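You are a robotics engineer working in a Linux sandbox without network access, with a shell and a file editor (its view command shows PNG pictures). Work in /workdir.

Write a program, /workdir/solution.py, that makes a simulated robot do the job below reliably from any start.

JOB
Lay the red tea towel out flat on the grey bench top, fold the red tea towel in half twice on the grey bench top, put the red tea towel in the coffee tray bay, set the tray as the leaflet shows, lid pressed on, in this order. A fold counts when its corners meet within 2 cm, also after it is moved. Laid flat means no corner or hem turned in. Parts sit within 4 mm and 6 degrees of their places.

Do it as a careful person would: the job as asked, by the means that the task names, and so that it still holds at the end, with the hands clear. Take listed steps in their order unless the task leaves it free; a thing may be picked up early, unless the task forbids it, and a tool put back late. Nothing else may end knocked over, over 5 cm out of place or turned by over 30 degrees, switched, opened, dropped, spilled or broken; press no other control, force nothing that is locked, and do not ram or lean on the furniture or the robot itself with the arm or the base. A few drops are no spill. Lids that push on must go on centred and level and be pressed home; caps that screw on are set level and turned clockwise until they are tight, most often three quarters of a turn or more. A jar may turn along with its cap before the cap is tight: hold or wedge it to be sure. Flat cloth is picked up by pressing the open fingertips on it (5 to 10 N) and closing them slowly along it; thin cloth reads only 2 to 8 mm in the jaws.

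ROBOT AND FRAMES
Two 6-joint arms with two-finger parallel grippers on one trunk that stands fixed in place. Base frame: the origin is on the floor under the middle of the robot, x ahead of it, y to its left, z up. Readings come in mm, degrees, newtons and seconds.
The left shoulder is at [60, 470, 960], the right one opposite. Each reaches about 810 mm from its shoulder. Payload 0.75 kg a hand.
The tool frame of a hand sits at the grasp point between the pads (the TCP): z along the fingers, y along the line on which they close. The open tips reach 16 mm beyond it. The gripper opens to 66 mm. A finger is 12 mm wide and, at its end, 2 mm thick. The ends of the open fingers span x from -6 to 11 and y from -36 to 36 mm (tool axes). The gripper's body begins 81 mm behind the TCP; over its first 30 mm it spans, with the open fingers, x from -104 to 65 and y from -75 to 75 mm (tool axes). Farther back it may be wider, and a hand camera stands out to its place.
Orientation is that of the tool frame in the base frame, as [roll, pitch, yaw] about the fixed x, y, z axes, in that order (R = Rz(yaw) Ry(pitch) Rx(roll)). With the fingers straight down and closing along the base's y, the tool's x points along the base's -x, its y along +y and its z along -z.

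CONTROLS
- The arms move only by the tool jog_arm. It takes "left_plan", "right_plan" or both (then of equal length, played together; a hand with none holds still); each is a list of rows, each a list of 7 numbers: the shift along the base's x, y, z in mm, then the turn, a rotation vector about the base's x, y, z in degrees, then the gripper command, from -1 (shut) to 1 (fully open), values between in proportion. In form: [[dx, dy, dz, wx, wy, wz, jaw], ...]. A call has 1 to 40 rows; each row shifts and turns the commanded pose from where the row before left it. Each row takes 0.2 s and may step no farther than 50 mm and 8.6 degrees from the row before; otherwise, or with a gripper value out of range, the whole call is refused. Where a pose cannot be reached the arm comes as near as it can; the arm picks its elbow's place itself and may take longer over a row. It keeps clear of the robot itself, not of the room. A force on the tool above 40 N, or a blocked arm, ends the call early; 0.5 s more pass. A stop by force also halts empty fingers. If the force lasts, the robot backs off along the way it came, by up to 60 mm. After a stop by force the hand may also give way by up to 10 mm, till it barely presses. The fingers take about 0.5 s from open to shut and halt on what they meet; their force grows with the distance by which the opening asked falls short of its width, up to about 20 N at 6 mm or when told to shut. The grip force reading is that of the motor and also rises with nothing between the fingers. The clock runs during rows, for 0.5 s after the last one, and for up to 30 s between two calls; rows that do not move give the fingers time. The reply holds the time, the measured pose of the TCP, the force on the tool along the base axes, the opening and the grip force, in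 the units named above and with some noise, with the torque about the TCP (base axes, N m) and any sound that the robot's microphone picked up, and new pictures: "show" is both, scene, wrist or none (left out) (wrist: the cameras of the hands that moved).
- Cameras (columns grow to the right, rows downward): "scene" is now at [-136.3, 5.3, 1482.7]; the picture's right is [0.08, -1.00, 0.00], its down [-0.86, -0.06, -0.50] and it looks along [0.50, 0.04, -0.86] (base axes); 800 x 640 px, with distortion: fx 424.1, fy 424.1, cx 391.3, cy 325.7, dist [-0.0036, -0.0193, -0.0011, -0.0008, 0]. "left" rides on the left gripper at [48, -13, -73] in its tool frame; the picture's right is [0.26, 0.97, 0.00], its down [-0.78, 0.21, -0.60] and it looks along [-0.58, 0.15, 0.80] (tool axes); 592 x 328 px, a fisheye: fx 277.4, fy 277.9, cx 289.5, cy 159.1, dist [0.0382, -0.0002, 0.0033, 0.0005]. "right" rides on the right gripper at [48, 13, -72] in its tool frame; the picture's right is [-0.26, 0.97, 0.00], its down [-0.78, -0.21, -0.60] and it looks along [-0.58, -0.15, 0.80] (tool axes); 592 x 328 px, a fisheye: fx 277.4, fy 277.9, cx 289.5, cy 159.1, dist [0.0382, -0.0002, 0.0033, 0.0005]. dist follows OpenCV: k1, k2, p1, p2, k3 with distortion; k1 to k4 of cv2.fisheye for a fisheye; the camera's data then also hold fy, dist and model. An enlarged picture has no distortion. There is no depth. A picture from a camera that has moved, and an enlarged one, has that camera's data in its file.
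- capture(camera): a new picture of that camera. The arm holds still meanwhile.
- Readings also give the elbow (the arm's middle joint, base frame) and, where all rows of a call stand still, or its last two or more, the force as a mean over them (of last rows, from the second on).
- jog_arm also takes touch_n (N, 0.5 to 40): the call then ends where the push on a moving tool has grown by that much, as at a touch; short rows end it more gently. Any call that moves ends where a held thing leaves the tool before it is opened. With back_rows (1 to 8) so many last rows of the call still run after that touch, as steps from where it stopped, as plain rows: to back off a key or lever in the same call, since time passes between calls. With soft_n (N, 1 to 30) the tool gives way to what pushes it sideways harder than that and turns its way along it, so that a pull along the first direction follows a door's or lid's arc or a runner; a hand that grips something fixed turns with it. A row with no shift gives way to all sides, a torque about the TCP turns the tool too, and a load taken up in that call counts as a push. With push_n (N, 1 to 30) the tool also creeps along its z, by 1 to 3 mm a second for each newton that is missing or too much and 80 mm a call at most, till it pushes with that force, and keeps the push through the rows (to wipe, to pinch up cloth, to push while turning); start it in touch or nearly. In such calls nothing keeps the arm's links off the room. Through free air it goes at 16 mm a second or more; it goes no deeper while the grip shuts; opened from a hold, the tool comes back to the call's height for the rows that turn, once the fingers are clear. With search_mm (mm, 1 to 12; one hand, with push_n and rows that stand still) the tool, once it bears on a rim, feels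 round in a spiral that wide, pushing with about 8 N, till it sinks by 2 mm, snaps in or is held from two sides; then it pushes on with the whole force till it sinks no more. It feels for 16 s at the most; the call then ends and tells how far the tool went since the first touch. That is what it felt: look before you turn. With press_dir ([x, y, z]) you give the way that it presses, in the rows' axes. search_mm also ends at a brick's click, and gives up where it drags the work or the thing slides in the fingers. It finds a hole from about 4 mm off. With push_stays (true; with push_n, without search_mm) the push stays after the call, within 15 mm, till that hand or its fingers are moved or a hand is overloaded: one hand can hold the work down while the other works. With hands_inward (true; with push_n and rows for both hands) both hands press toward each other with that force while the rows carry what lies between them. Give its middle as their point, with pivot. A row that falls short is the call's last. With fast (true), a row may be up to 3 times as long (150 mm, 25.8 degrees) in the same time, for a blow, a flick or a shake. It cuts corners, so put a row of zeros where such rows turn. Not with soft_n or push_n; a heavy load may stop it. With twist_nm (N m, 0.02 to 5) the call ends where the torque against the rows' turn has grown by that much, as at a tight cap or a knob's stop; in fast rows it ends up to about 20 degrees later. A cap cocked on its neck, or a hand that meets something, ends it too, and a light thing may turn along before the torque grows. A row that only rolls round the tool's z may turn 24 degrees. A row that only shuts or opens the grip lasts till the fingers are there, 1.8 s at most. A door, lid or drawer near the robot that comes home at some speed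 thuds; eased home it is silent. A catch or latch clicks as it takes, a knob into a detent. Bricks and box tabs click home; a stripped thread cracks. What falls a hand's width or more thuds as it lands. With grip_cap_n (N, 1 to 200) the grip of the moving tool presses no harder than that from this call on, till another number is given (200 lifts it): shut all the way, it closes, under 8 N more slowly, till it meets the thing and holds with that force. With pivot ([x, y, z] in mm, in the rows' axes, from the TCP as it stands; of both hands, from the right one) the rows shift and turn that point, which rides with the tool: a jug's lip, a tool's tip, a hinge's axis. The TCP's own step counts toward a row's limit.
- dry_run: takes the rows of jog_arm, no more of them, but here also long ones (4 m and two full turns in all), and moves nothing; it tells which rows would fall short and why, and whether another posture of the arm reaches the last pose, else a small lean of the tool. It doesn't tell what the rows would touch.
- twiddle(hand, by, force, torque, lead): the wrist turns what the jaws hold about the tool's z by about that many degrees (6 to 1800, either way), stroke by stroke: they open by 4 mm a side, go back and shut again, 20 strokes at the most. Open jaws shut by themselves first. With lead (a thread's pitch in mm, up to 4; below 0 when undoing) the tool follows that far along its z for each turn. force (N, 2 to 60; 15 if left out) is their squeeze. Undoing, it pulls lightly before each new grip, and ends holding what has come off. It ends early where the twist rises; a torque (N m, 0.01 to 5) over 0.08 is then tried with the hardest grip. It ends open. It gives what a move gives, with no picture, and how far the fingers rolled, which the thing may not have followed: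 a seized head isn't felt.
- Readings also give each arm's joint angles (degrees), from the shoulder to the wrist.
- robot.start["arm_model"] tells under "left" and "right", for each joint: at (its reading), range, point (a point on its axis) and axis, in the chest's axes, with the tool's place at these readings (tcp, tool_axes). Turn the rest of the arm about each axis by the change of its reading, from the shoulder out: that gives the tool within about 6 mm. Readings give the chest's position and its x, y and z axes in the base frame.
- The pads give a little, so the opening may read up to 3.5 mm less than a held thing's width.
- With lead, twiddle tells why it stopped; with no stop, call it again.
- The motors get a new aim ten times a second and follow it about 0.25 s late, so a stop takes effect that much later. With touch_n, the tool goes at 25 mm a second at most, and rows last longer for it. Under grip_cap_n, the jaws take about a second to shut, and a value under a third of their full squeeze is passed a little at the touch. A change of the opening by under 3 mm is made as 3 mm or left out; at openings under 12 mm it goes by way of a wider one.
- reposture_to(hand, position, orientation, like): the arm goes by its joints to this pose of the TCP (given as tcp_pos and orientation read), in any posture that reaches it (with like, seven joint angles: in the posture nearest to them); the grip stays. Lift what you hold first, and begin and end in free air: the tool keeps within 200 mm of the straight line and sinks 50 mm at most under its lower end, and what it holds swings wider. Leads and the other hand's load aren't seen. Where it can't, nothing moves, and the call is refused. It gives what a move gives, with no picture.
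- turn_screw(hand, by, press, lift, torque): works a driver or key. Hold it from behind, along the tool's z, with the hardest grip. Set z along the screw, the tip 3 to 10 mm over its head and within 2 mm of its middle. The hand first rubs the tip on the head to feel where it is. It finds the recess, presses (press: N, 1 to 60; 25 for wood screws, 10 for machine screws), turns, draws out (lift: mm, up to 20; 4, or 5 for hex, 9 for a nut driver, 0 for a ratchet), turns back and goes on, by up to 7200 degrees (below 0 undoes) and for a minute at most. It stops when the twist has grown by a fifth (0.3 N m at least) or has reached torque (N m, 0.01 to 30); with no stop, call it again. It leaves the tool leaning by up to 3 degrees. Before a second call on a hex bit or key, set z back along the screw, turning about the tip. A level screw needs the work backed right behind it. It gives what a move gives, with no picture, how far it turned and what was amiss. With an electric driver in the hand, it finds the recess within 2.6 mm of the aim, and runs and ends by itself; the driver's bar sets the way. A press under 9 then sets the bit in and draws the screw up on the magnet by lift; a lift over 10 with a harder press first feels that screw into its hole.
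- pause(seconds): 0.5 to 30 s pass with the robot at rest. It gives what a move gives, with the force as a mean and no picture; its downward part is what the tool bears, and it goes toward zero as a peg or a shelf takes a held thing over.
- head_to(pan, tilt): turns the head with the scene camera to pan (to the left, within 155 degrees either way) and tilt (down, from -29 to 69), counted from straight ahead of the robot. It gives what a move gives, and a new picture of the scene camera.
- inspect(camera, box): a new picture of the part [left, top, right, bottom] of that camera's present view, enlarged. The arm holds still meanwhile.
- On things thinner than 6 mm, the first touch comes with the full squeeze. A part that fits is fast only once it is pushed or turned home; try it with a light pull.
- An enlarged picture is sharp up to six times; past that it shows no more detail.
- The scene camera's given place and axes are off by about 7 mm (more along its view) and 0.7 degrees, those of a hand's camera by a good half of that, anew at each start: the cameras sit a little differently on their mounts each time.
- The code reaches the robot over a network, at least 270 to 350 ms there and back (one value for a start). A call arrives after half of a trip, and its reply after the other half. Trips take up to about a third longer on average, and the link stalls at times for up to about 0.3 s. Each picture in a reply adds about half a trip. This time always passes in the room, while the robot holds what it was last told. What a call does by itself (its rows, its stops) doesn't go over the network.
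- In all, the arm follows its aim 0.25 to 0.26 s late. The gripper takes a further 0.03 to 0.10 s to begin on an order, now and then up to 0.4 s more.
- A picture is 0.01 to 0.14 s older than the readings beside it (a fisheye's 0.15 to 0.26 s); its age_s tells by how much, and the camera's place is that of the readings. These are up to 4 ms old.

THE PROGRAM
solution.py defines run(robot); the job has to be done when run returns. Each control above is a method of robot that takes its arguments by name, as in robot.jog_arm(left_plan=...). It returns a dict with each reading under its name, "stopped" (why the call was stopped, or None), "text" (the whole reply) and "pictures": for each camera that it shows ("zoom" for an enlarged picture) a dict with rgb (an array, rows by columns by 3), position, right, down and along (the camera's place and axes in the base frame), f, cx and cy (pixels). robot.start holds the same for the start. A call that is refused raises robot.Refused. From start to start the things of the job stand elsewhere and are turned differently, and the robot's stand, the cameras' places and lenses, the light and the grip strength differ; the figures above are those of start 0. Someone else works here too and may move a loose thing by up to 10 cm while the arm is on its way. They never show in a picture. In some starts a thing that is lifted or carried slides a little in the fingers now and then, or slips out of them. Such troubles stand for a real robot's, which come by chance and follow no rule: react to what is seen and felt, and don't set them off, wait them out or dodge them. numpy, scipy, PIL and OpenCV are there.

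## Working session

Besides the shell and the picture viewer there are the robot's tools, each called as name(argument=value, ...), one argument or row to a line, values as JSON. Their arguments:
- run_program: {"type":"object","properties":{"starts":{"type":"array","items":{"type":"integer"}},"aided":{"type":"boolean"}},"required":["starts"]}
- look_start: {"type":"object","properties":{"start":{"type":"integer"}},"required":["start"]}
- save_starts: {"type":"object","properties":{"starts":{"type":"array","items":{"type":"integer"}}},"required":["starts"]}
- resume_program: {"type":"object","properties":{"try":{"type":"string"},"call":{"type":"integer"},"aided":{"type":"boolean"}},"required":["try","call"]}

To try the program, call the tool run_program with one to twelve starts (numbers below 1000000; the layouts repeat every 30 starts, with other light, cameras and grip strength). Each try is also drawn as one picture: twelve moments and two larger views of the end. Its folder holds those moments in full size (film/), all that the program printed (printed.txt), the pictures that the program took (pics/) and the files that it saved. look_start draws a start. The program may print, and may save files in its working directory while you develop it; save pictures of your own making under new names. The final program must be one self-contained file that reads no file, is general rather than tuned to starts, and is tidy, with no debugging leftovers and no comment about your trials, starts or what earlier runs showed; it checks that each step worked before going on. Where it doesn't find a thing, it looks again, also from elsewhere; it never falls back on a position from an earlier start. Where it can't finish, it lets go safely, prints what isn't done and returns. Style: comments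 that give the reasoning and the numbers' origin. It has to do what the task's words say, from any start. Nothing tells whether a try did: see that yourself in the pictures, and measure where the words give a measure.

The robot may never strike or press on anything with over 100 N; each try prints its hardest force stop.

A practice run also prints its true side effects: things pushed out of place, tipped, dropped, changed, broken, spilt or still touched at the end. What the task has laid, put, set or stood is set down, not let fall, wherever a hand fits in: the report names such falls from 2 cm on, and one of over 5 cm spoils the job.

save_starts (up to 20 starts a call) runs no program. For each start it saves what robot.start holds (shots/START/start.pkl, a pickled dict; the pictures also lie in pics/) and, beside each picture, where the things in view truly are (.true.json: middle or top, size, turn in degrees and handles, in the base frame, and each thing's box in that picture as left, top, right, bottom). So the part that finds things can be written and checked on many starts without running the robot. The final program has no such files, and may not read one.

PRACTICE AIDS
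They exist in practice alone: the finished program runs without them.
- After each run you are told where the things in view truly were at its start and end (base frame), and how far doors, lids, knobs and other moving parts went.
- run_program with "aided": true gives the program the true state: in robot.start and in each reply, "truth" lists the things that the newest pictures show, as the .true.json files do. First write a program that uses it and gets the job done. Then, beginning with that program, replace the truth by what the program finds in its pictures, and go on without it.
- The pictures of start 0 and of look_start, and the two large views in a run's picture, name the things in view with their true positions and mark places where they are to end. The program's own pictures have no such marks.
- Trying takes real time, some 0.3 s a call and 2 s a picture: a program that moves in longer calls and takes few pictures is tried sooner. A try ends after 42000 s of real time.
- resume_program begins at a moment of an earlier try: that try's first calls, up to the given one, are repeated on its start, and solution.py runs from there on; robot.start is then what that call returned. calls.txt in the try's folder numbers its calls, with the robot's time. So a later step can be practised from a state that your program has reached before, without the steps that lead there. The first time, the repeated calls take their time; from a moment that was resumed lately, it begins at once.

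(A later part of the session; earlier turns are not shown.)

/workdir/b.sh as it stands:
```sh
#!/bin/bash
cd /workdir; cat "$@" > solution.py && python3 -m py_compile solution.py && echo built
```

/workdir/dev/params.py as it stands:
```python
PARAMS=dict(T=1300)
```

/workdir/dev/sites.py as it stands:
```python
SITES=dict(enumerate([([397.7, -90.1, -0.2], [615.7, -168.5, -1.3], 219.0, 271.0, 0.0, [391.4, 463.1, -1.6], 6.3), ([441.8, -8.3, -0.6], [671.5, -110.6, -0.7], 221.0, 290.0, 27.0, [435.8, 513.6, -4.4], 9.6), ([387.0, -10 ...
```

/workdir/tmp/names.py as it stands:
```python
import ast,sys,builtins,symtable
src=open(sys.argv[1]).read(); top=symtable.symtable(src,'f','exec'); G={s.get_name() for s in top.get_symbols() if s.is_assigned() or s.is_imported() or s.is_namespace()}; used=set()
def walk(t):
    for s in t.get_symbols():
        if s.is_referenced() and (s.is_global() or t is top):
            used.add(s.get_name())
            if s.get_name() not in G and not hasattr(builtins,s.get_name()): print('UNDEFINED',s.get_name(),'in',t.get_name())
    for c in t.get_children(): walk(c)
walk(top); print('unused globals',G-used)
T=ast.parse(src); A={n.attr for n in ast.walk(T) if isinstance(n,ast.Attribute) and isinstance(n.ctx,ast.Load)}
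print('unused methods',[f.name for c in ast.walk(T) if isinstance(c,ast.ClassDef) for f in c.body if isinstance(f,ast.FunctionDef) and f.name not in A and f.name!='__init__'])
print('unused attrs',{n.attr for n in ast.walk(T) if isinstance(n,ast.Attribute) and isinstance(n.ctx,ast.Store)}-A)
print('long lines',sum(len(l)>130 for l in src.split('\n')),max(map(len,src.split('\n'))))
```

```bash
cd /workdir; ls dev; wc -l dev/{head,core,fit,things,see,cloth,spread,fold,crock,main}.py; cat final.sh; cat bp.sh
```

```text
cloth.py
cloth_136.py
cloth_163.py
cloth_164.py
cloth_165.py
cloth_167.py
cloth_168.py
cloth_169.py
cloth_170.py
cloth_171.py
cloth_172.py
cloth_175.py
core.py
core_172.py
core_175.py
crock.py
crock_170.py
crock_171.py
crock_172.py
crock_175.py
dbg.py
e.py
e1.py
e10.py
e11.py
e12.py
e13.py
e14.py
e15.py
e16.py
e17.py
e18.py
e19.py
e2.py
e3.py
e4.py
e5.py
e6.py
e7.py
e8.py
e9.py
e_play.py
e_x.py
fit.py
fold.py
fold_136.py
fold_163.py
fold_165.py
fold_167.py
fold_168.py
fold_169.py
fold_170.py
fold_171.py
fold_172.py
fold_175.py
fold_flip.py
fold_margin.py
fold_tent.py
head.py
lay.py
lib0.py
m1.py
m2.py
m3.py
m4.py
main.py
main_170.py
main_171.py
main_172.py
main_175.py
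old166
params.py
pinch.py
see.py
see_168.py
see_169.py
see_170.py
see_172.py
see_175.py
sites.py
spread.py
spread_164.py
spread_165.py
spread_167.py
spread_168.py
spread_169.py
spread_170.py
spread_171.py
spread_172.py
spread_175.py
things.py
things_170.py
things_171.py
things_172.py
things_175.py
towel.py
towel_old.py
vis.py
wrap.py
     5 dev/head.py
   403 dev/core.py
   155 dev/fit.py
   129 dev/things.py
   304 dev/see.py
   323 dev/cloth.py
   296 dev/spread.py
   288 dev/fold.py
   341 dev/crock.py
    61 dev/main.py
  2305 total
#!/bin/bash
# builds the final file without debug lines -> $1
cd /workdir; python3 - "$1" <<'P'
import sys
parts=[open('dev/%s.py'%n).read() for n in 'head core fit things see cloth spread fold crock main'.split()]
s=parts[0]+'\n\n\n'.join('\n'.join(l for l in p.split('\n') if not l.rstrip().endswith('#D')).strip('\n') for p in parts[1:])+'\n'
open(sys.argv[1],'w').write(s)
P
python3 -m py_compile $1 && wc $1; python3 tmp/names.py $1
cd /workdir; echo "PARAMS=dict($2)" > dev/params.py; ./b.sh dev/core.py dev/fit.py dev/things.py dev/see.py dev/cloth.py dev/spread.py dev/fold.py dev/crock.py dev/dbg.py dev/sites.py dev/params.py dev/$1.py dev/wrap.py
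```

```bash
cd /workdir; cat dev/cloth.py
```

```text
# ---------------------------------------------------------------------------
# Handling cloth
# ---------------------------------------------------------------------------

AHEAD = vec(1, 0, 0)
SCOOP_WIDTH = 64
MOST_CREEP = 14     # half of what a scooped corner stands out beside the finger
# The hands may truly be 25 mm closer than they read, and a slack hem flops back. The cloth takes that much stretch at 2 N.
PULL = 25


def pressing(newtons):
    return dict(push_n=newtons, press_dir=[0, 0, -1])


def holding(arm):
    """Empty jaws shut to 0.0 mm, or stop short of that with no force. One layer of cloth reads 1 to 2 mm."""
    return arm.jaw < -0.9 and arm.width > 0.3 and arm.bot.now[arm.name + "_grasp_force"] > 0.8


def keep(*arms):
    if not all(map(holding, arms)):
        L('   widths',[a.width for a in arms]) #D
        raise Undone("the towel left the fingers")


def above(arm, p, R, height):
    """A pose raised to a height, and drawn toward the shoulder where the elbow would be stretched up there."""
    p = at_height(p, max(p[2], height))
    for _ in range(10):
        if arm.joints(p, R)[2] < 28:
            p = p - 6 * toward(arm.bearing(p))
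    return p, R


def travel(arm, p, R, height=880):
    """A way to a pose: up to a height that clears everything on the bench, across, and down."""
    start = above(arm, arm.p, arm.R, height)
    return [start, *arm.arc(*above(arm, p, R, height), start=start), (p, R)]


def reaching(arm, tips, R):
    """The pose with the fingertips at a point, swung outward from R only as far as the reach demands."""
    for lean in range(0, 60, 3):
        Q = leaning(R, toward(arm.bearing(tips)), lean)
        roll = arm.joints(tips - Q @ TIPS, Q)[5]
        Q = Q @ about_z(np.clip(roll, -165, 165) - roll)
        if arm.reaches(tips - Q @ TIPS, Q):
            break
    return tips - Q @ TIPS, Q


def upright(arm, spot, closing, tilts=(-9, 6), side=None):
    """Fingers closing along a level direction, leaning about it only as far as the reach demands."""
    if side is None:
        side = max(heading(closing) + vec(90, -90), key=lambda side: abs(wrap(side - arm.bearing(spot))))
    outward = toward(side) * np.sign(toward(side) @ (spot - arm.shoulder))
    for lean in range(0, 46, 3):
        R = leaning(down(side), outward, lean)
        if all(arm.reaches(at_height(spot, BENCH - 4) - TIP * R[:, 2], leaning(R, closing, tilt)) for tilt in tilts):
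            return R
    raise Undone("it lies out of reach")


def park(bot, *arms):
    """Take hands to the sides, out of the head's view."""
    ways = {}
    for arm in arms:
        p = vec(300, 680 * arm.side, 1040)
        ways[arm] = travel(arm, p, arm.radial(p, 90, np.clip(arm.joints(arm.p, arm.R)[5], -90, 90)), 900)
    bot.move(ways, step=48, twist=8.4)


def try_pinch(bot, hems, Rs, thick):
    Rs, touch, plans = dict(Rs), {}, {}

    def over(arm, height, tilt=0):
        R = leaning(Rs[arm], hems[arm].inward, tilt)
        return at_height(hems[arm].spot, height) - R @ TIPS, R

    def aim(arm):
        slope = Rs[arm][2, 1] * flat(Rs[arm][:, 1])
        hems[arm].align(arm.look(), 25, lambda p: touch[arm] + (p - arm.tips) @ slope)
    bot.move({arm: travel(arm, *over(arm, BENCH + 45, -9), 880 if dist(arm.tips, hem.spot) > 50 else 0)
              for arm, hem in hems.items()}, width=FULL_WIDTH, step=45)
    for arm, hem in hems.items():
        arm.calibrate()
        hem.align(arm.look(), 32)
    for arm, hem in hems.items():
        # The hand's true lean is off by some degrees, and a finger that hovers catches nothing. So it lands
        # on its inner finger and rolls over until the torque tells that the outer one bears too.
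        arm.move(over(arm, BENCH + 25, -9), over(arm, BENCH + 13, -9), step=12, width=hem.width + 6)
        arm.rows(still(arm, 6), **pressing(6))
        arm.rows([[0, 0, 0, *(0.8 * np.cross(hem.inward, UP)), arm.jaw]] * 23, twist_nm=0.15, **pressing(6))
        hem.lv=rotation_vector(arm.R@Rs[arm].T)@np.cross(hem.inward,UP) #D
        Rs[arm], touch[arm] = arm.R, arm.tips[2]
        arm.move((arm.p + 20 * UP, None), over(arm, touch[arm] + 14), step=12, width=hem.width)
    for arm, hem in hems.items():
        aim(arm)
        arm.settle(*over(arm, touch[arm] + 6), step=8)
        L('    ',arm.name[0],'shift',hem.shift[:2],'level %.1f z %.0f'%(hem.lv,touch[arm])) #D
        # Closing, the hand follows so that the inner finger keeps its place, and rolls to keep the outer one down.
        widths = np.append(np.linspace(arm.width, 12, 7), [0, 0, 0])
        rolls = np.diff(np.degrees(thick / np.maximum(widths, 14)))
        plans[arm] = still(arm, 8) + [[*(hem.sweep * less / 2 * hem.inward), *(roll * np.cross(hem.inward, UP)), jaw_for(width)]
                                      for less, roll, width in zip(-np.diff(widths), rolls, widths[1:])]
    bot.rows(plans, **pressing(max(hem.push for hem in hems.values())))
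    bot.move({arm: [(arm.p + hem.rise * UP, None)] for arm, hem in hems.items()}, step=8)
    [held(a,hems[a]) for a in hems] #D


def pinch(bot, hems, Rs=None, thick=0.2, tries=4):
    """Pinch the cloth, {arm: Hem}, and raise it a little. A hand that comes up empty tries again further in."""
    Rs = Rs or {arm: upright(arm, hem.spot, hem.inward) for arm, hem in hems.items()}
    for _ in range(tries):
        try_pinch(bot, hems, Rs, thick)
        hems = {arm: hem for arm, hem in hems.items() if not holding(arm)}
        if not hems:
            return
        for hem in hems.values():
            hem.depth += 2
    raise Undone("the cloth could not be pinched")


def lower_finger(R):
    """From the TCP to the tip of the lower finger, with the jaws open for scooping."""
    return R @ (TIPS - vec(0, np.sign(R[2, 1]) * SCOOP_WIDTH / 2, 0))


def lower_tip(arm):
    return arm.p + lower_finger(arm.R)


def shut_on_lower(arm):
    """Shut the jaws while the hand follows, so that the lower finger keeps its place under the cloth."""
    widths, lower = np.append(np.linspace(SCOOP_WIDTH, 12, 6), [0, 0, 0]), unit(lower_tip(arm) - arm.tips)
    closing = [[*(less / 2 * lower), 0, 0, 0, jaw_for(width)] for less, width in zip(-np.diff(widths), widths[1:])]
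    arm.rows(closing + [[0, 0, 0, 0, 0, 0, -1]] * 2)


def try_trace(arm, hem, R, holder, entry, under, spare):
    def at(along, depth, z, aside=0):
        Q = leaning(leaning(R, hem.leg, aside), hem.inward, 45)
        return at_height(hem.corner + along * hem.leg + depth * hem.inward, z) - lower_finger(Q), Q
    arm.move(*travel(arm, *at(5, -30, BENCH + 30)), width=FULL_WIDTH, step=45)
    arm.calibrate()
    hem.align(arm.look(), 55)
    hem.corner[0] = max(hem.corner[0], 325)     # any nearer, the leaning hand would meet the platform
    # Beside the holder the hand also leans away from it, and the finger feels for the bench before it goes under.
    entry = min(entry, (holder.tips - hem.corner) @ hem.leg - spare)
    arm.move(at(entry - 45, -26, BENCH + 34, 28), at(entry - 45, -26, BENCH + 18, 28), width=SCOOP_WIDTH, step=28)
    arm.rows(still(arm, 8), **pressing(3))
    floor = lower_tip(arm)[2]
    off = hem_offset(arm.look(), at_height(hem.corner + (entry - 60) * hem.leg, floor), hem.inward)
    outside, off = off - 22, max(off, -4)      # a raised hem looks nearer than it is
    before = at(entry - 40, outside, floor + 12, 28)
    o = '' #D
    for entry in (entry, entry + 17):   # a slack hem lies on the bench until close by the holder
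        arm.move(before, at(entry, outside, floor + 4, 28), step=9)
        arm.go(*at(entry, off + under, floor + 2, 28), step=7, **pressing(2))
        o += ' E%d' % on_finger(arm)[0] #D
        if on_finger(arm)[0] > 10:
            break
        before = at(entry, outside, floor + 4, 28)
    # The finger runs 3 cm in from the hem and with its tip ahead. Otherwise it turns the hem over like a plough.
    along, depth = 62, 31 + off / 4
    arm.move(at(entry - 12, off + under + 3, floor + 7, 28),
             at(max(along + 15, entry - 70), (off + 31 + depth) / 2, floor + 8), step=8)
    o += ' M%d' % on_finger(arm)[0] #D
    # The last stretch goes by sight, until the corner shows 3 cm beside the finger.
    for look in range(8):
        arm.go(*at(along, depth, floor + 6, -15), step=8)
        lies, beside = on_finger(arm)
        o += ' %d,%d' % (beside, lies) #D
        if look == 0 and lies < 3:      # the finger has not got under: the hem has to be held higher and tauter
            holder.go(*reaching(holder, holder.tips + 15 * (hem.leg + UP), holder.R), step=8)
            break
        depth -= np.clip(lies - 28, 0, 12)
        if beside < 35:
            arm.go(*at(along + arm.creep, depth, floor + 6), step=8)
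            shut_on_lower(arm)
            arm.creep = min(arm.creep + 7 * (lies > 15 and not holding(arm)), MOST_CREEP)
            break
        along -= min(beside - 29, 11)
    L(_n[0], '   trace', arm.name[0], hem.shift[:2], 'floor %.0f entry %.0f off %.0f end %.0f %.0f:' % (floor, entry, off, along, depth), o, 'creep %.0f w'%arm.creep, arm.width) #D
    return holding(arm)


def trace(arm, hem, R, holder, entries, under, spare):
    """Take a corner by its faces: a finger goes `under` the hem where the holder raises it, and runs along.

    `entries` are the distances from the corner at which it tries, though no nearer to the holder than `spare`."""
    for entry in entries:
        if try_trace(arm, hem, R, holder, entry, under, spare):
            return
        arm.grip(SCOOP_WIDTH)
        arm.go(arm.p - 45 * arm.R[:, 2], step=12)
        keep(holder)
    raise Undone("a corner could not be scooped up")


class Pair:
    """Both hands on one edge of the towel, moved as one."""

    def __init__(self, bot, span, Rs, bite=24):
        """`Rs` are the hands' orientations for when the edge runs from right to left; they hold it `bite` mm deep."""
        self.bot, self.span, self.Rs, self.bite, self.arms = bot, span, Rs, bite, (bot.left, bot.right)
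        self.splay = 0      # leaning apart by some degrees, the hands draw the hem itself taut, and it cannot flop over

    def pose(self, arm, tips, ahead, lean):
        R = leaning(self.Rs[arm], toward(-90 * arm.side), self.splay)
        return reaching(arm, tips, about_z(ahead) @ leaning(R, AHEAD, lean))

    def go(self, *way, **how):
        """Waypoints are (the middle between the fingertips, the heading square to the edge, the lean along it)."""
        self.bot.move({arm: [self.pose(arm, middle + arm.side * self.span / 2 * toward(ahead + 90), ahead, lean)
                             for middle, ahead, lean in way] for arm in self.arms}, **how)
        keep(*self.arms)


def drag(bot, paths):
    """Slide the towel under the shut fingertips, {arm: ten points}. Its layers cling to each other more than to the bench."""
    def pose(arm, p, z):
        return reaching(arm, at_height(p, z), leaning(down(arm.bearing(p) + 180), toward(arm.bearing(p)), 12))
    bot.move({arm: travel(arm, *pose(arm, path[0], BENCH + 40)) for arm, path in paths.items()}, width=0, step=45)
    bot.move({arm: [pose(arm, path[0], BENCH + 12)] for arm, path in paths.items()}, step=10)
    bot.rows({arm: still(arm, 8) for arm in paths}, **pressing(3))
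    for k in (1, 4, 7):
        bot.move({arm: [pose(arm, p, arm.tips[2]) for p in path[k:k + 3]] for arm, path in paths.items()}, step=4, **pressing(3))
    bot.move({arm: [(arm.p + 45 * UP, None)] for arm in paths}, step=12)
    park(bot, *paths)


def stroke_off(bot, width, way, path):
    """Both hands open and leave by a path of (mm on, mm up). The rear fingers lay down the flap that stood in the jaws."""
    arms = bot.left, bot.right
    bot.move({arm: [(arm.p, None)] for arm in arms}, width=width)
    bot.call("pause", seconds=0.5)
    bot.move({arm: [reaching(arm, arm.tips + on * way + up * UP, arm.R) for on, up in path] for arm in arms}, step=9)
    park(bot, *arms)


def hang(bot, holder, twist):
    """Hold the towel up so that its lowest corner is at a handy height, and return about where that is."""
    def hold(z):
        p = vec(350, 30 * holder.side, z)
        holder.swing(p, about_z(twist * holder.side) @ holder.radial(p, (1400 - z) * 0.18), step=25)
        bot.call("pause", seconds=1)
        keep(holder)
    hold(1400)
    below = holder.p[2] - neck(bot.zoom(at_height(holder.p, 1120), 440), holder.p)[2]
    hold(np.clip(1150 + below, 1340, 1480))
    return at_height(holder.p, max(holder.p[2] - below, 1020))


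def catch_pose(arm, p):
    return about_z(-20 * arm.side) @ arm.radial(p, -25, 180)


def wait_pose(arm):
    p = at_height(arm.shoulder + 420 * toward(-38 * arm.side), 1150)
    return p, catch_pose(arm, p)


def neck(view, near):
    """The middle of the hanging towel 20 mm above its lowest point, on the upright plane through `near`."""
    points = hanging_outline(view, near)
    low, across = lowest(points), np.cross(UP, unit(flat(near - view.position)))
    band = (points[(np.abs(points[:, 2] - low[2] - 20) < 3) & (np.hypot(*(points - low)[:, :2].T) < 60)] - low) @ across
    return low + 20 * UP + across * (band.min(initial=20) + band.max(initial=-20)) / 2


def catch(bot, arm, holder, twist, deeper):
    """Take the lowest corner of the hanging towel. Returns how far below the holder it hung, or 0."""
    spot = hang(bot, holder, twist)
    plumb = holder.p
    R = catch_pose(arm, spot)
    ahead = unit(flat(R[:, 2]))
    across = np.cross(UP, ahead)
    # The hand's true place is centimetres off up here, so it goes by its own camera: four looks from
    # side to side, of which only those count that show the corner between the fingers.
    origins, rays = [], []
    for _ in range(9):
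        arm.go(spot - 110 * ahead + (0, 25, -42, 42)[len(rays)] * across - 30 * UP, R, width=FULL_WIDTH)
        view = arm.look()
        try:
            seen = neck(view, spot)
        except Undone:      # it ends above the picture
            seen = at_height(plumb, spot[2] + 50)
        if abs((view.position + 95 * unit(seen - view.position) - arm.p) @ R[:, 1]) < 27 and abs(seen[2] - spot[2]) < 45:
            origins.append(view.position)
            rays.append(unit(seen - view.position))
            seen = meet(origins, rays) if len(rays) > 1 else seen
        spot = np.clip(np.clip(seen, spot - 55, spot + 55), at_height(plumb - 130, 990), plumb + (130, 130, -90))
        if len(rays) == 4:
            break
    arm.go(spot - 50 * ahead - 42 * UP, R)
    grasp = neck(arm.look(), spot) + deeper * ahead
    arm.move((grasp - 45 * UP - 30 * ahead, R), (grasp - 45 * UP, R), (grasp - 15 * UP, R), step=20)
    arm.go(grasp, R, step=8)
    arm.grip(0)
    C=corners(bot); L(_n[0],'  catch',arm.name[0],spot,'len %.0f w %.1f'%(plumb[2]-spot[2],arm.width),'true d',np.sort(np.linalg.norm(C-holder.p,axis=1)).round()) #D
    if holding(arm):
        return plumb[2] - spot[2]
    arm.grip(FULL_WIDTH)
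    arm.go(spot - 110 * ahead - 50 * UP, R)
    return 0


def hand_over(bot, holder, taker, length):
    """The holder lets go, as far beside the other hand as the cloth between them allows, so that it falls clear.

    Returns the hand that has the towel then."""
    middle, half = vec(360, 0, 1250), vec(0, 0.91 * holder.side, 0.41) * np.clip(0.38 * length, 40, 120)
    high, low = middle + half, middle - half
    bot.move({holder: holder.arc(high, holder.radial(high, 30)), taker: taker.arc(low, taker.radial(low, 35, 60 * taker.side))})
    giver, keeper = (holder, taker) if holding(taker) else (taker, holder)
    giver.grip(FULL_WIDTH)
    giver.go(giver.p - 90 * toward(giver.bearing(giver.p)) + vec(0, 110 * giver.side - giver.p[1], 0))
    p = vec(380, 60 * keeper.side, 1320)
    keeper.swing(p, keeper.radial(p, 20))
    keep(keeper)
    return keeper
```

```bash
cd /workdir; cat dev/fold.py
```

```text
# ---------------------------------------------------------------------------
# Folding
# ---------------------------------------------------------------------------

# The corners have to meet within 20 mm, and a picture tells their distance to about 3.5 mm.
# The checks on the way only sort out folds that are plainly askew; those in the bay have the last word.
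GAP, ROUGH_GAP = 16.5, 21
IN_BAY = BENCH + 11     # the height of the folded towel's layers in the tray


def far_corners(bot, hems, guess, ahead, width):
    """For each hand the corner on which it is to lay its own, and the heading of that end."""
    end, ahead = find_end(bot.zoom(at_height(guess - 50 * toward(ahead), BENCH), 150 + width / 2.5), guess, ahead, width)
    v = toward(ahead + 90)
    return {arm: Hem(end + arm.side * width / 2 * v, -arm.side * v, -toward(ahead), hem.along - 1, 24)
            for arm, hem in hems.items()}, ahead


def come_down(bot, pair, corners, ahead, lean, steps, reach=20):
    """Bring each hand toward its corner by steps of (mm short, height), aiming anew by its own camera between them."""
    Rs = {arm: pair.pose(arm, at_height(corner.corner, BENCH + 22), ahead, lean)[1] for arm, corner in corners.items()}
    for k, (short, height) in enumerate(steps):
        if k:
            for arm, corner in corners.items():
                corner.align(arm.look(), reach)
            L('   aim',*[c.shift[:2] for c in corners.values()]) #D
        bot.move({arm: [(at_height(corner.grasp - short * toward(ahead), BENCH + height) - Rs[arm] @ TIPS, Rs[arm])]
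                  for arm, corner in corners.items()}, step=9)
        keep(*corners)


def roll_crease(bot, corners, mapped, ahead):
    """Edge each hand forward until its end of the crease has rolled to the middle of the cloth.

    A hand holds more or less of the cloth, by 2 cm. The crease tells how much, since it moves on in jumps of 21 mm,
    and for a hold of the usual depth the last jump comes 37 mm short of the corner."""
    u, moving = toward(ahead), list(corners)
    middle = at_height(sum(corner.corner for corner in mapped.values()) / 2 - WIDTH / 2 * u, BENCH)
    o='' #D
    while moving:
        view = bot.zoom(middle, 270)
        for arm in list(moving):
            short = (corners[arm].grasp - arm.tips) @ u
            o+=' %s%.0f:%d'%(arm.name[0],short,mapped[arm].to_crease(view)) #D
            if mapped[arm].to_crease(view) < WIDTH / 2 + 7 or short < 26:
                corners[arm].depth += np.clip(0.85 * (short - 37), -3, 29)
                moving.remove(arm)
        if moving and bot.rows({arm: [[*(2 * u), 0, 0, 0, arm.jaw]] * 3 for arm in moving})["stopped"]:
            raise Undone("the fold was hindered")
    L(_n[0],'  roll',o) #D


def let_down(bot, ahead):
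    stroke_off(bot, 30, toward(ahead), [(14, 6), (34, 12), (40, 60)])


def first_fold(bot, site, sheet):
    """Turn the near long hem over onto the far one. Lifting it also draws the far one within reach."""
    pair, hems = take_near_hem(bot, site, sheet)
    L(_n[0],'HELD 1') #D
    foot = vec(max(285, site.edge + 25), site.middle, BENCH)
    pair.span += 0.7 * PULL     # the hands' splay adds the rest
    pair.go(*[(foot + vec(x, 0, z), 0, lean) for x, z, lean in ((45, 112, -15), (0, 130, -21), (18, 117, -28))], step=12)
    corners, ahead = far_corners(bot, hems, foot + 195 * AHEAD, 0, LENGTH)
    mapped = {arm: copy.copy(corner) for arm, corner in corners.items()}
    # The upper layer will take the inner way round the second fold and gain 1 cm at the right end, so it goes to the left.
    corners[bot.right].along += 7
    corners[bot.left].along -= 5
    end = sum(corner.grasp for corner in corners.values()) / 2
    pair.go((at_height(end - 130 * toward(ahead), BENCH + 98), ahead, -35), step=12)
    pair.splay = 0
    come_down(bot, pair, corners, ahead, -35, [(102, 75), (80, 60)], 35)
    roll_crease(bot, corners, mapped, ahead)
    come_down(bot, pair, corners, ahead, -35, [(19, 60), (10, 42), (2, 25)])
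    v=bot.zoom(at_height(foot+130*AHEAD,740),270); L('   lowB',*[m.to_crease(v) for m in mapped.values()]) #D
    let_down(bot, ahead)
    strip = Piece(site.towel(), ahead + 90)
    L('   beyond',*['%.0f'%((strip.corner(a.side,-1)-m.corner)@toward(ahead)) for a,m in mapped.items()]); pf(bot,'FOLD1'); uv(bot,strip.ahead,'  ') #D
    return strip


def end_grip(arm, ahead):
    """The hands lean apart, both with the camera on the left, to fit side by side at the strip's end."""
    return leaning(down(ahead + 90), -arm.side * toward(ahead + 90), 20 if arm.side > 0 else 28)


def strip_place(bot, site):
    """The near end and the heading with most room for the strip, which has to point between leaflet and tray."""
    leaflet = placed(line((0, -210, 0), (0, 210, 0), 3).reshape(-1, 3), site.leaflet)
    tray = placed(line((-128, -185, 0), (128, -185, 0), 3).reshape(-1, 3), site.tray)

    def room(place):
        near, ahead = vec(*place[:2], 0), place[2]
        left, right = near + WIDTH / 4 * toward(ahead + 90), near - WIDTH / 4 * toward(ahead + 90)
        off = abs(local(np.vstack([leaflet, tray]), place)[:, :2] - (LENGTH / 2, 0)) - (LENGTH / 2, WIDTH / 4)
        gaps = (np.where(off.max(1) > 0, np.hypot(*off.clip(0).T), off.max(1)).min(), left[0] - site.edge, right[0] - 330,
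                right[1] - (site.home[1] - 90), 590 - dist(left, bot.left.shoulder), 620 - dist(right, bot.right.shoulder))
        return min(*gaps, 35) - 0.25 * abs(ahead - 38) - 0.05 * dist(near, (345, 0))
    best = max(lattice(range(320, 421, 10), range(-70, 141, 10), range(25, 56, 5)), key=room)
    return vec(*best[:2], 0), best[2]


def slew(bot, site, strip):
    """Turn the strip on the bench until one end points at the robot, where both hands reach it."""
    near, ahead = strip_place(bot, site)
    middle = near + LENGTH / 2 * toward(ahead)

    def spot(arm, t):
        half = LENGTH / 2 - 40 + 3 * (t > 0)    # drawn apart a little, it stays smooth
        return strip.middle + t * (middle - strip.middle) + arm.side * half * toward(strip.ahead + t * (ahead - strip.ahead))
    drag(bot, {arm: [spot(arm, t) for t in np.linspace(0, 1, 10)] for arm in (bot.left, bot.right)})
    return Piece(site.towel(), ahead)


def holds_two(arm):
    """Unloaded, one layer reads up to 2.3 mm in the jaws and two from 2.7 on. The pads give 0.013 mm for each newton."""
    return holding(arm) and arm.width + 0.013 * arm.bot.now[arm.name + "_grasp_force"] > 2.5


def scoop(arm, hem, R, entry):
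    """Take a corner of two layers by its faces: a finger goes under where the hem is raised, and runs along it."""
    R = leaning(R, hem.inward, 45)

    def at(along, depth, z):
        return at_height(hem.corner + along * hem.leg + depth * hem.inward, z) - lower_finger(R), R
    for deeper in (0, 4):
        arm.move(*travel(arm, *at(20, -25, BENCH + 35)), width=FULL_WIDTH, step=45)
        arm.calibrate()
        hem.align(arm.look(), 32)
        arm.go(*at(20, -20, BENCH + 15), width=SCOOP_WIDTH, step=12)
        arm.rows(still(arm, 8), **pressing(3))
        floor = lower_tip(arm)[2]
        hem.align(arm.look(), 20, lambda p: floor)
        arm.move(at(25, -25, floor + 25), at(entry - 4, -20, floor + 25), at(entry - 2, -10, floor + 2), step=8)
        arm.go(*at(entry, 21 + deeper, floor + 2), step=6, **pressing(2))
        # The corner creeps some 10 mm toward the finger as it rides up on it.
        arm.move(at(entry - 10, 23 + deeper, floor + 5), at(27 + deeper, 19 + deeper, floor + 4), step=5)
        shut_on_lower(arm)
        L(_n[0],'   scoop a%.0f w %.1f f %.0f'%(hem.along,arm.width,arm.bot.now['right_grasp_force'])) #D
        if holds_two(arm):
            return True
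        arm.grip(SCOOP_WIDTH)
        arm.go(arm.p - 45 * arm.R[:, 2], step=12)
    return False


def take_strip_end(bot, site, strip):
    """The left hand pinches up the closed corner of the strip's near end, and the right one scoops up the open one."""
    left, right = arms = bot.left, bot.right
    for depth in (28, 32):
        hems = {arm: Hem(corner.point, -arm.side * strip.v, strip.u, 14, depth)
                for arm, corner in zip(arms, strip.spread.quad(strip.ahead))}
        hems[left].rise = 25
        pinch(bot, {left: hems[left]}, {left: end_grip(left, strip.ahead)}, thick=2)
        if scoop(right, hems[right], end_grip(right, strip.ahead), strip.width - 50):
            hems[left].along, hems[right].along = 12, 21    # how far beside the leaning fingers the edges come to lie
            return hems
        left.go(left.p - 10 * UP, step=8)
        stroke_off(bot, 30, -strip.u, [(30, 3), (36, 50)])
        strip = Piece(site.towel(), strip.ahead)
        pf(bot,'AGAIN') #D
        if strip.gap(bot, [-1], LENGTH) > ROUGH_GAP:
            break
    raise Undone("both layers of the strip's end could not be taken")


def second_fold(bot, site, strip):
    """Turn the strip's near end over onto its far one. Lifting it also draws the far one within reach."""
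    left, right = arms = bot.left, bot.right
    hems, ahead, u = take_strip_end(bot, site, strip), strip.ahead, strip.u
    L(_n[0],'HELD 2') #D
    start = at_height((left.tips + right.tips) / 2, BENCH + 55)
    pair = Pair(bot, (left.tips - right.tips) @ strip.v + 4, {arm: end_grip(arm, 0) for arm in arms})
    bot.move({arm: arm.arc(*pair.pose(arm, start + arm.side * pair.span / 2 * strip.v, ahead, 0)) for arm in arms},
             step=10, twist=5)
    held(right,hems[right]) #D
    # The crease is to lie as near as the head still sees it, and as far right as the hand keeps off the crockery.
    crease = vec(max(300, site.edge + 70), max(site.home[1] - 120, -125), BENCH)
    lift = (15, 110, -7), (66, 175, -13), (30, 150, -18)
    pair.go(*[(crease - back * u + up * UP, ahead, lean) for back, up, lean in lift], step=12)
    corners, ahead = far_corners(bot, hems, crease + LENGTH / 2 * u, ahead, strip.width)
    end, u = sum(corner.grasp for corner in corners.values()) / 2, toward(ahead)
    pair.go(*[(at_height(end - short * u, BENCH + height), ahead, -22) for short, height in ((175, 135), (135, 95))], step=11)
    come_down(bot, pair, corners, ahead, -22, [(100, 70), (80, 60)], 35)
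    # A double crease rolls on smoothly, and the corner lands as far ahead as the hand's advance and height came to.
    come_down(bot, pair, corners, ahead, -22, [(58, 58), (41, 55), (26, 40), (14, 25)])
    bot.zoom(at_height(end-100*u,750),190); uv(bot,ahead,'  ') #D
    whole = holds_two(right)
    let_down(bot, ahead)
    packet = Piece(site.towel(), ahead)
    uv(bot,packet.ahead,'FOLD2 t=%d'%bot.clock) #D
    if not whole:
        raise Undone("a layer slipped in the second fold")
    return packet


# ---------------------------------------------------------------------------
# Into the bay
# ---------------------------------------------------------------------------

def sight_bay(bot, site):
    """Hold the empty hand over the bay and find where it truly is there."""
    arm, bay = bot.left, placed(BAY, site.tray)
    sight, R = Sight(arm), down(site.tray[2] + 90)
    arm.move(*travel(arm, at_height(bay + vec(30, 0, 0), 850), R), width=FULL_WIDTH, step=45)
    for _ in range(3):
        sight.look(placed(np.concatenate([TRAY_EDGES, TRAY_FOOT]), site.tray), bay)
        if sight.sure:
            return sight.offset
    return np.zeros(3)


def shove(bot, site, packet):
    """Draw the packet by its closed corner to the tray's side. It swings round as it goes, to trail that corner."""
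    site.see_tray()
    start = packet.corner(-1, 1) + 35 * packet.u - 32 * packet.v
    goal = flat(placed(vec(70, -305, 0), site.tray))    # this leaves 7 cm for a finger between that corner and the wall
    while goal[0] > 505 or dist(goal, bot.left.shoulder) > 565:     # as far as an upright pinch reaches
        goal -= 5 * toward(-10)
    bend = vec(start[0], 0.65 * start[1] + 0.35 * goal[1], 0)
    drag(bot, {bot.left: [*np.linspace(start, bend, 4)[:3], *np.linspace(bend, goal - vec(10, 50, 0), 6), goal]})
    return Piece(site.towel(), -65)


def tow_in(bot, site, packet):
    """Tow the packet over the rim by its closed corner. Hanging, it would fall open; trailing, its layers stay as they lie."""
    uv(bot,packet.ahead,'SHOVED') #D
    arm, bay, along = bot.left, placed(BAY, site.tray) - flat(sight_bay(bot, site)), site.tray[2]
    hem = Hem(packet.corner(-1, 1), -packet.v, packet.u, 12, 29)
    pinch(bot, {arm: hem}, {arm: upright(arm, hem.spot, packet.u, side=packet.ahead + 90)}, thick=2.5, tries=5)
    L(_n[0],'HELD 3'); bot.call('capture',camera='scene'); uv(bot,packet.ahead,'  ') #D

    def over(x, y, z, spine):
        return reaching(arm, at_height(bay + about_z(along) @ vec(x, y, 0), BENCH + z), down(along + spine + 90))
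    # The way runs along the far wall and then the left one, and the hand turns as the trailing packet does.
    x, y, _ = about_z(-along) @ (arm.tips - bay)
    arm.move(over(x, y + 30, 65, packet.ahead), over(85, -160, 65, -55), over(85, 0, 65, -53), step=14)
    arm.move(over(75, 50, 65, -49), over(40, 75, 65, -39), over(-30, 76, 55, -18), over(-60, 70, 42, -8),
             over(-81, 64, 32, 0), step=10)
    bot.zoom(bay,200); uv(bot,0,'  in') #D
    arm.go(*over(-78, 61, 24, 0), step=6)
    arm.grip(24)
    bot.call("pause", seconds=0.5)
    arm.go(arm.p + 60 * UP, step=10)
    park(bot, arm)


def in_bay(bot, site):
    """The packet as it lies in the bay. A corner that leans on the wall shows up to 12 mm beyond the bay's floor."""
    site.see_tray()
    bay, along = placed(BAY, site.tray), site.tray[2]
    packet = Piece(Spread(bot.zoom(bay, 230), IN_BAY), along)
    uv(bot,packet.ahead,'BAY'); pf(bot,'BAYED'); L('   ends',*[((packet.corner(1, side) - bay) @ about_z(along))[:2] for side in (1, -1)]) #D
    if any((abs((packet.corner(1, side) - bay) @ about_z(along))[:2] > BAY_HALF + 12).any() for side in (1, -1)):
        raise Undone("the towel does not lie in the bay")
    return packet


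def gap_from_close(bot, packet):
    """The head misses hems that face away from it, so the left hand looks at the open corner from the other side."""
    arm, u, v, side = bot.left, -packet.u, packet.v, packet.ahead - 52
    spot = at_height(packet.corner(1, -1) + 20 * (u + v), IN_BAY)
    in_sight = vec(-63, 16, 80)     # in tool axes, 19 cm along the camera's view
    R = leaning(down(side), toward(side), 18)
    R = reaching(arm, spot + R @ (TIPS - in_sight) + 15 * toward(arm.bearing(spot)), R)[1]
    arm.move(*travel(arm, spot - R @ in_sight, R), width=FULL_WIDTH, step=45)
    ring = Spread(arm.look(), IN_BAY).ring
    spot += np.clip(ring[np.argmin(ring @ (u + v))] + 20 * (u + v) - spot, -30, 30)
    arm.go(spot - R @ in_sight, R)
    view = arm.zoom(spot, 170)
    park(bot, arm)
    return stagger(view, u, v, IN_BAY, reach=36, least=16)


def bring_tray_back(bot, site):
    """Each hand draws the tray as far as it reaches. It stops 12 mm short, for the finger between it and the board."""
    aim = goal = site.home[1] + 12
    for _ in range(5):
        arm = bot.left if site.tray[1] > 230 else bot.right
        site.pull_tray(arm, -1, 185 if arm is bot.left else aim)
        park(bot, arm)
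        site.see_tray()
        if dist(site.tray, site.home) < 30:
            return
        if abs(site.tray[1] - goal) < 50:   # so much the hand is off its reading here
            aim += 0.7 * (goal - site.tray[1])
    if dist(site.tray, site.home) > 45:     # the job allows 50
        raise Undone("the tray would not slide back")
```

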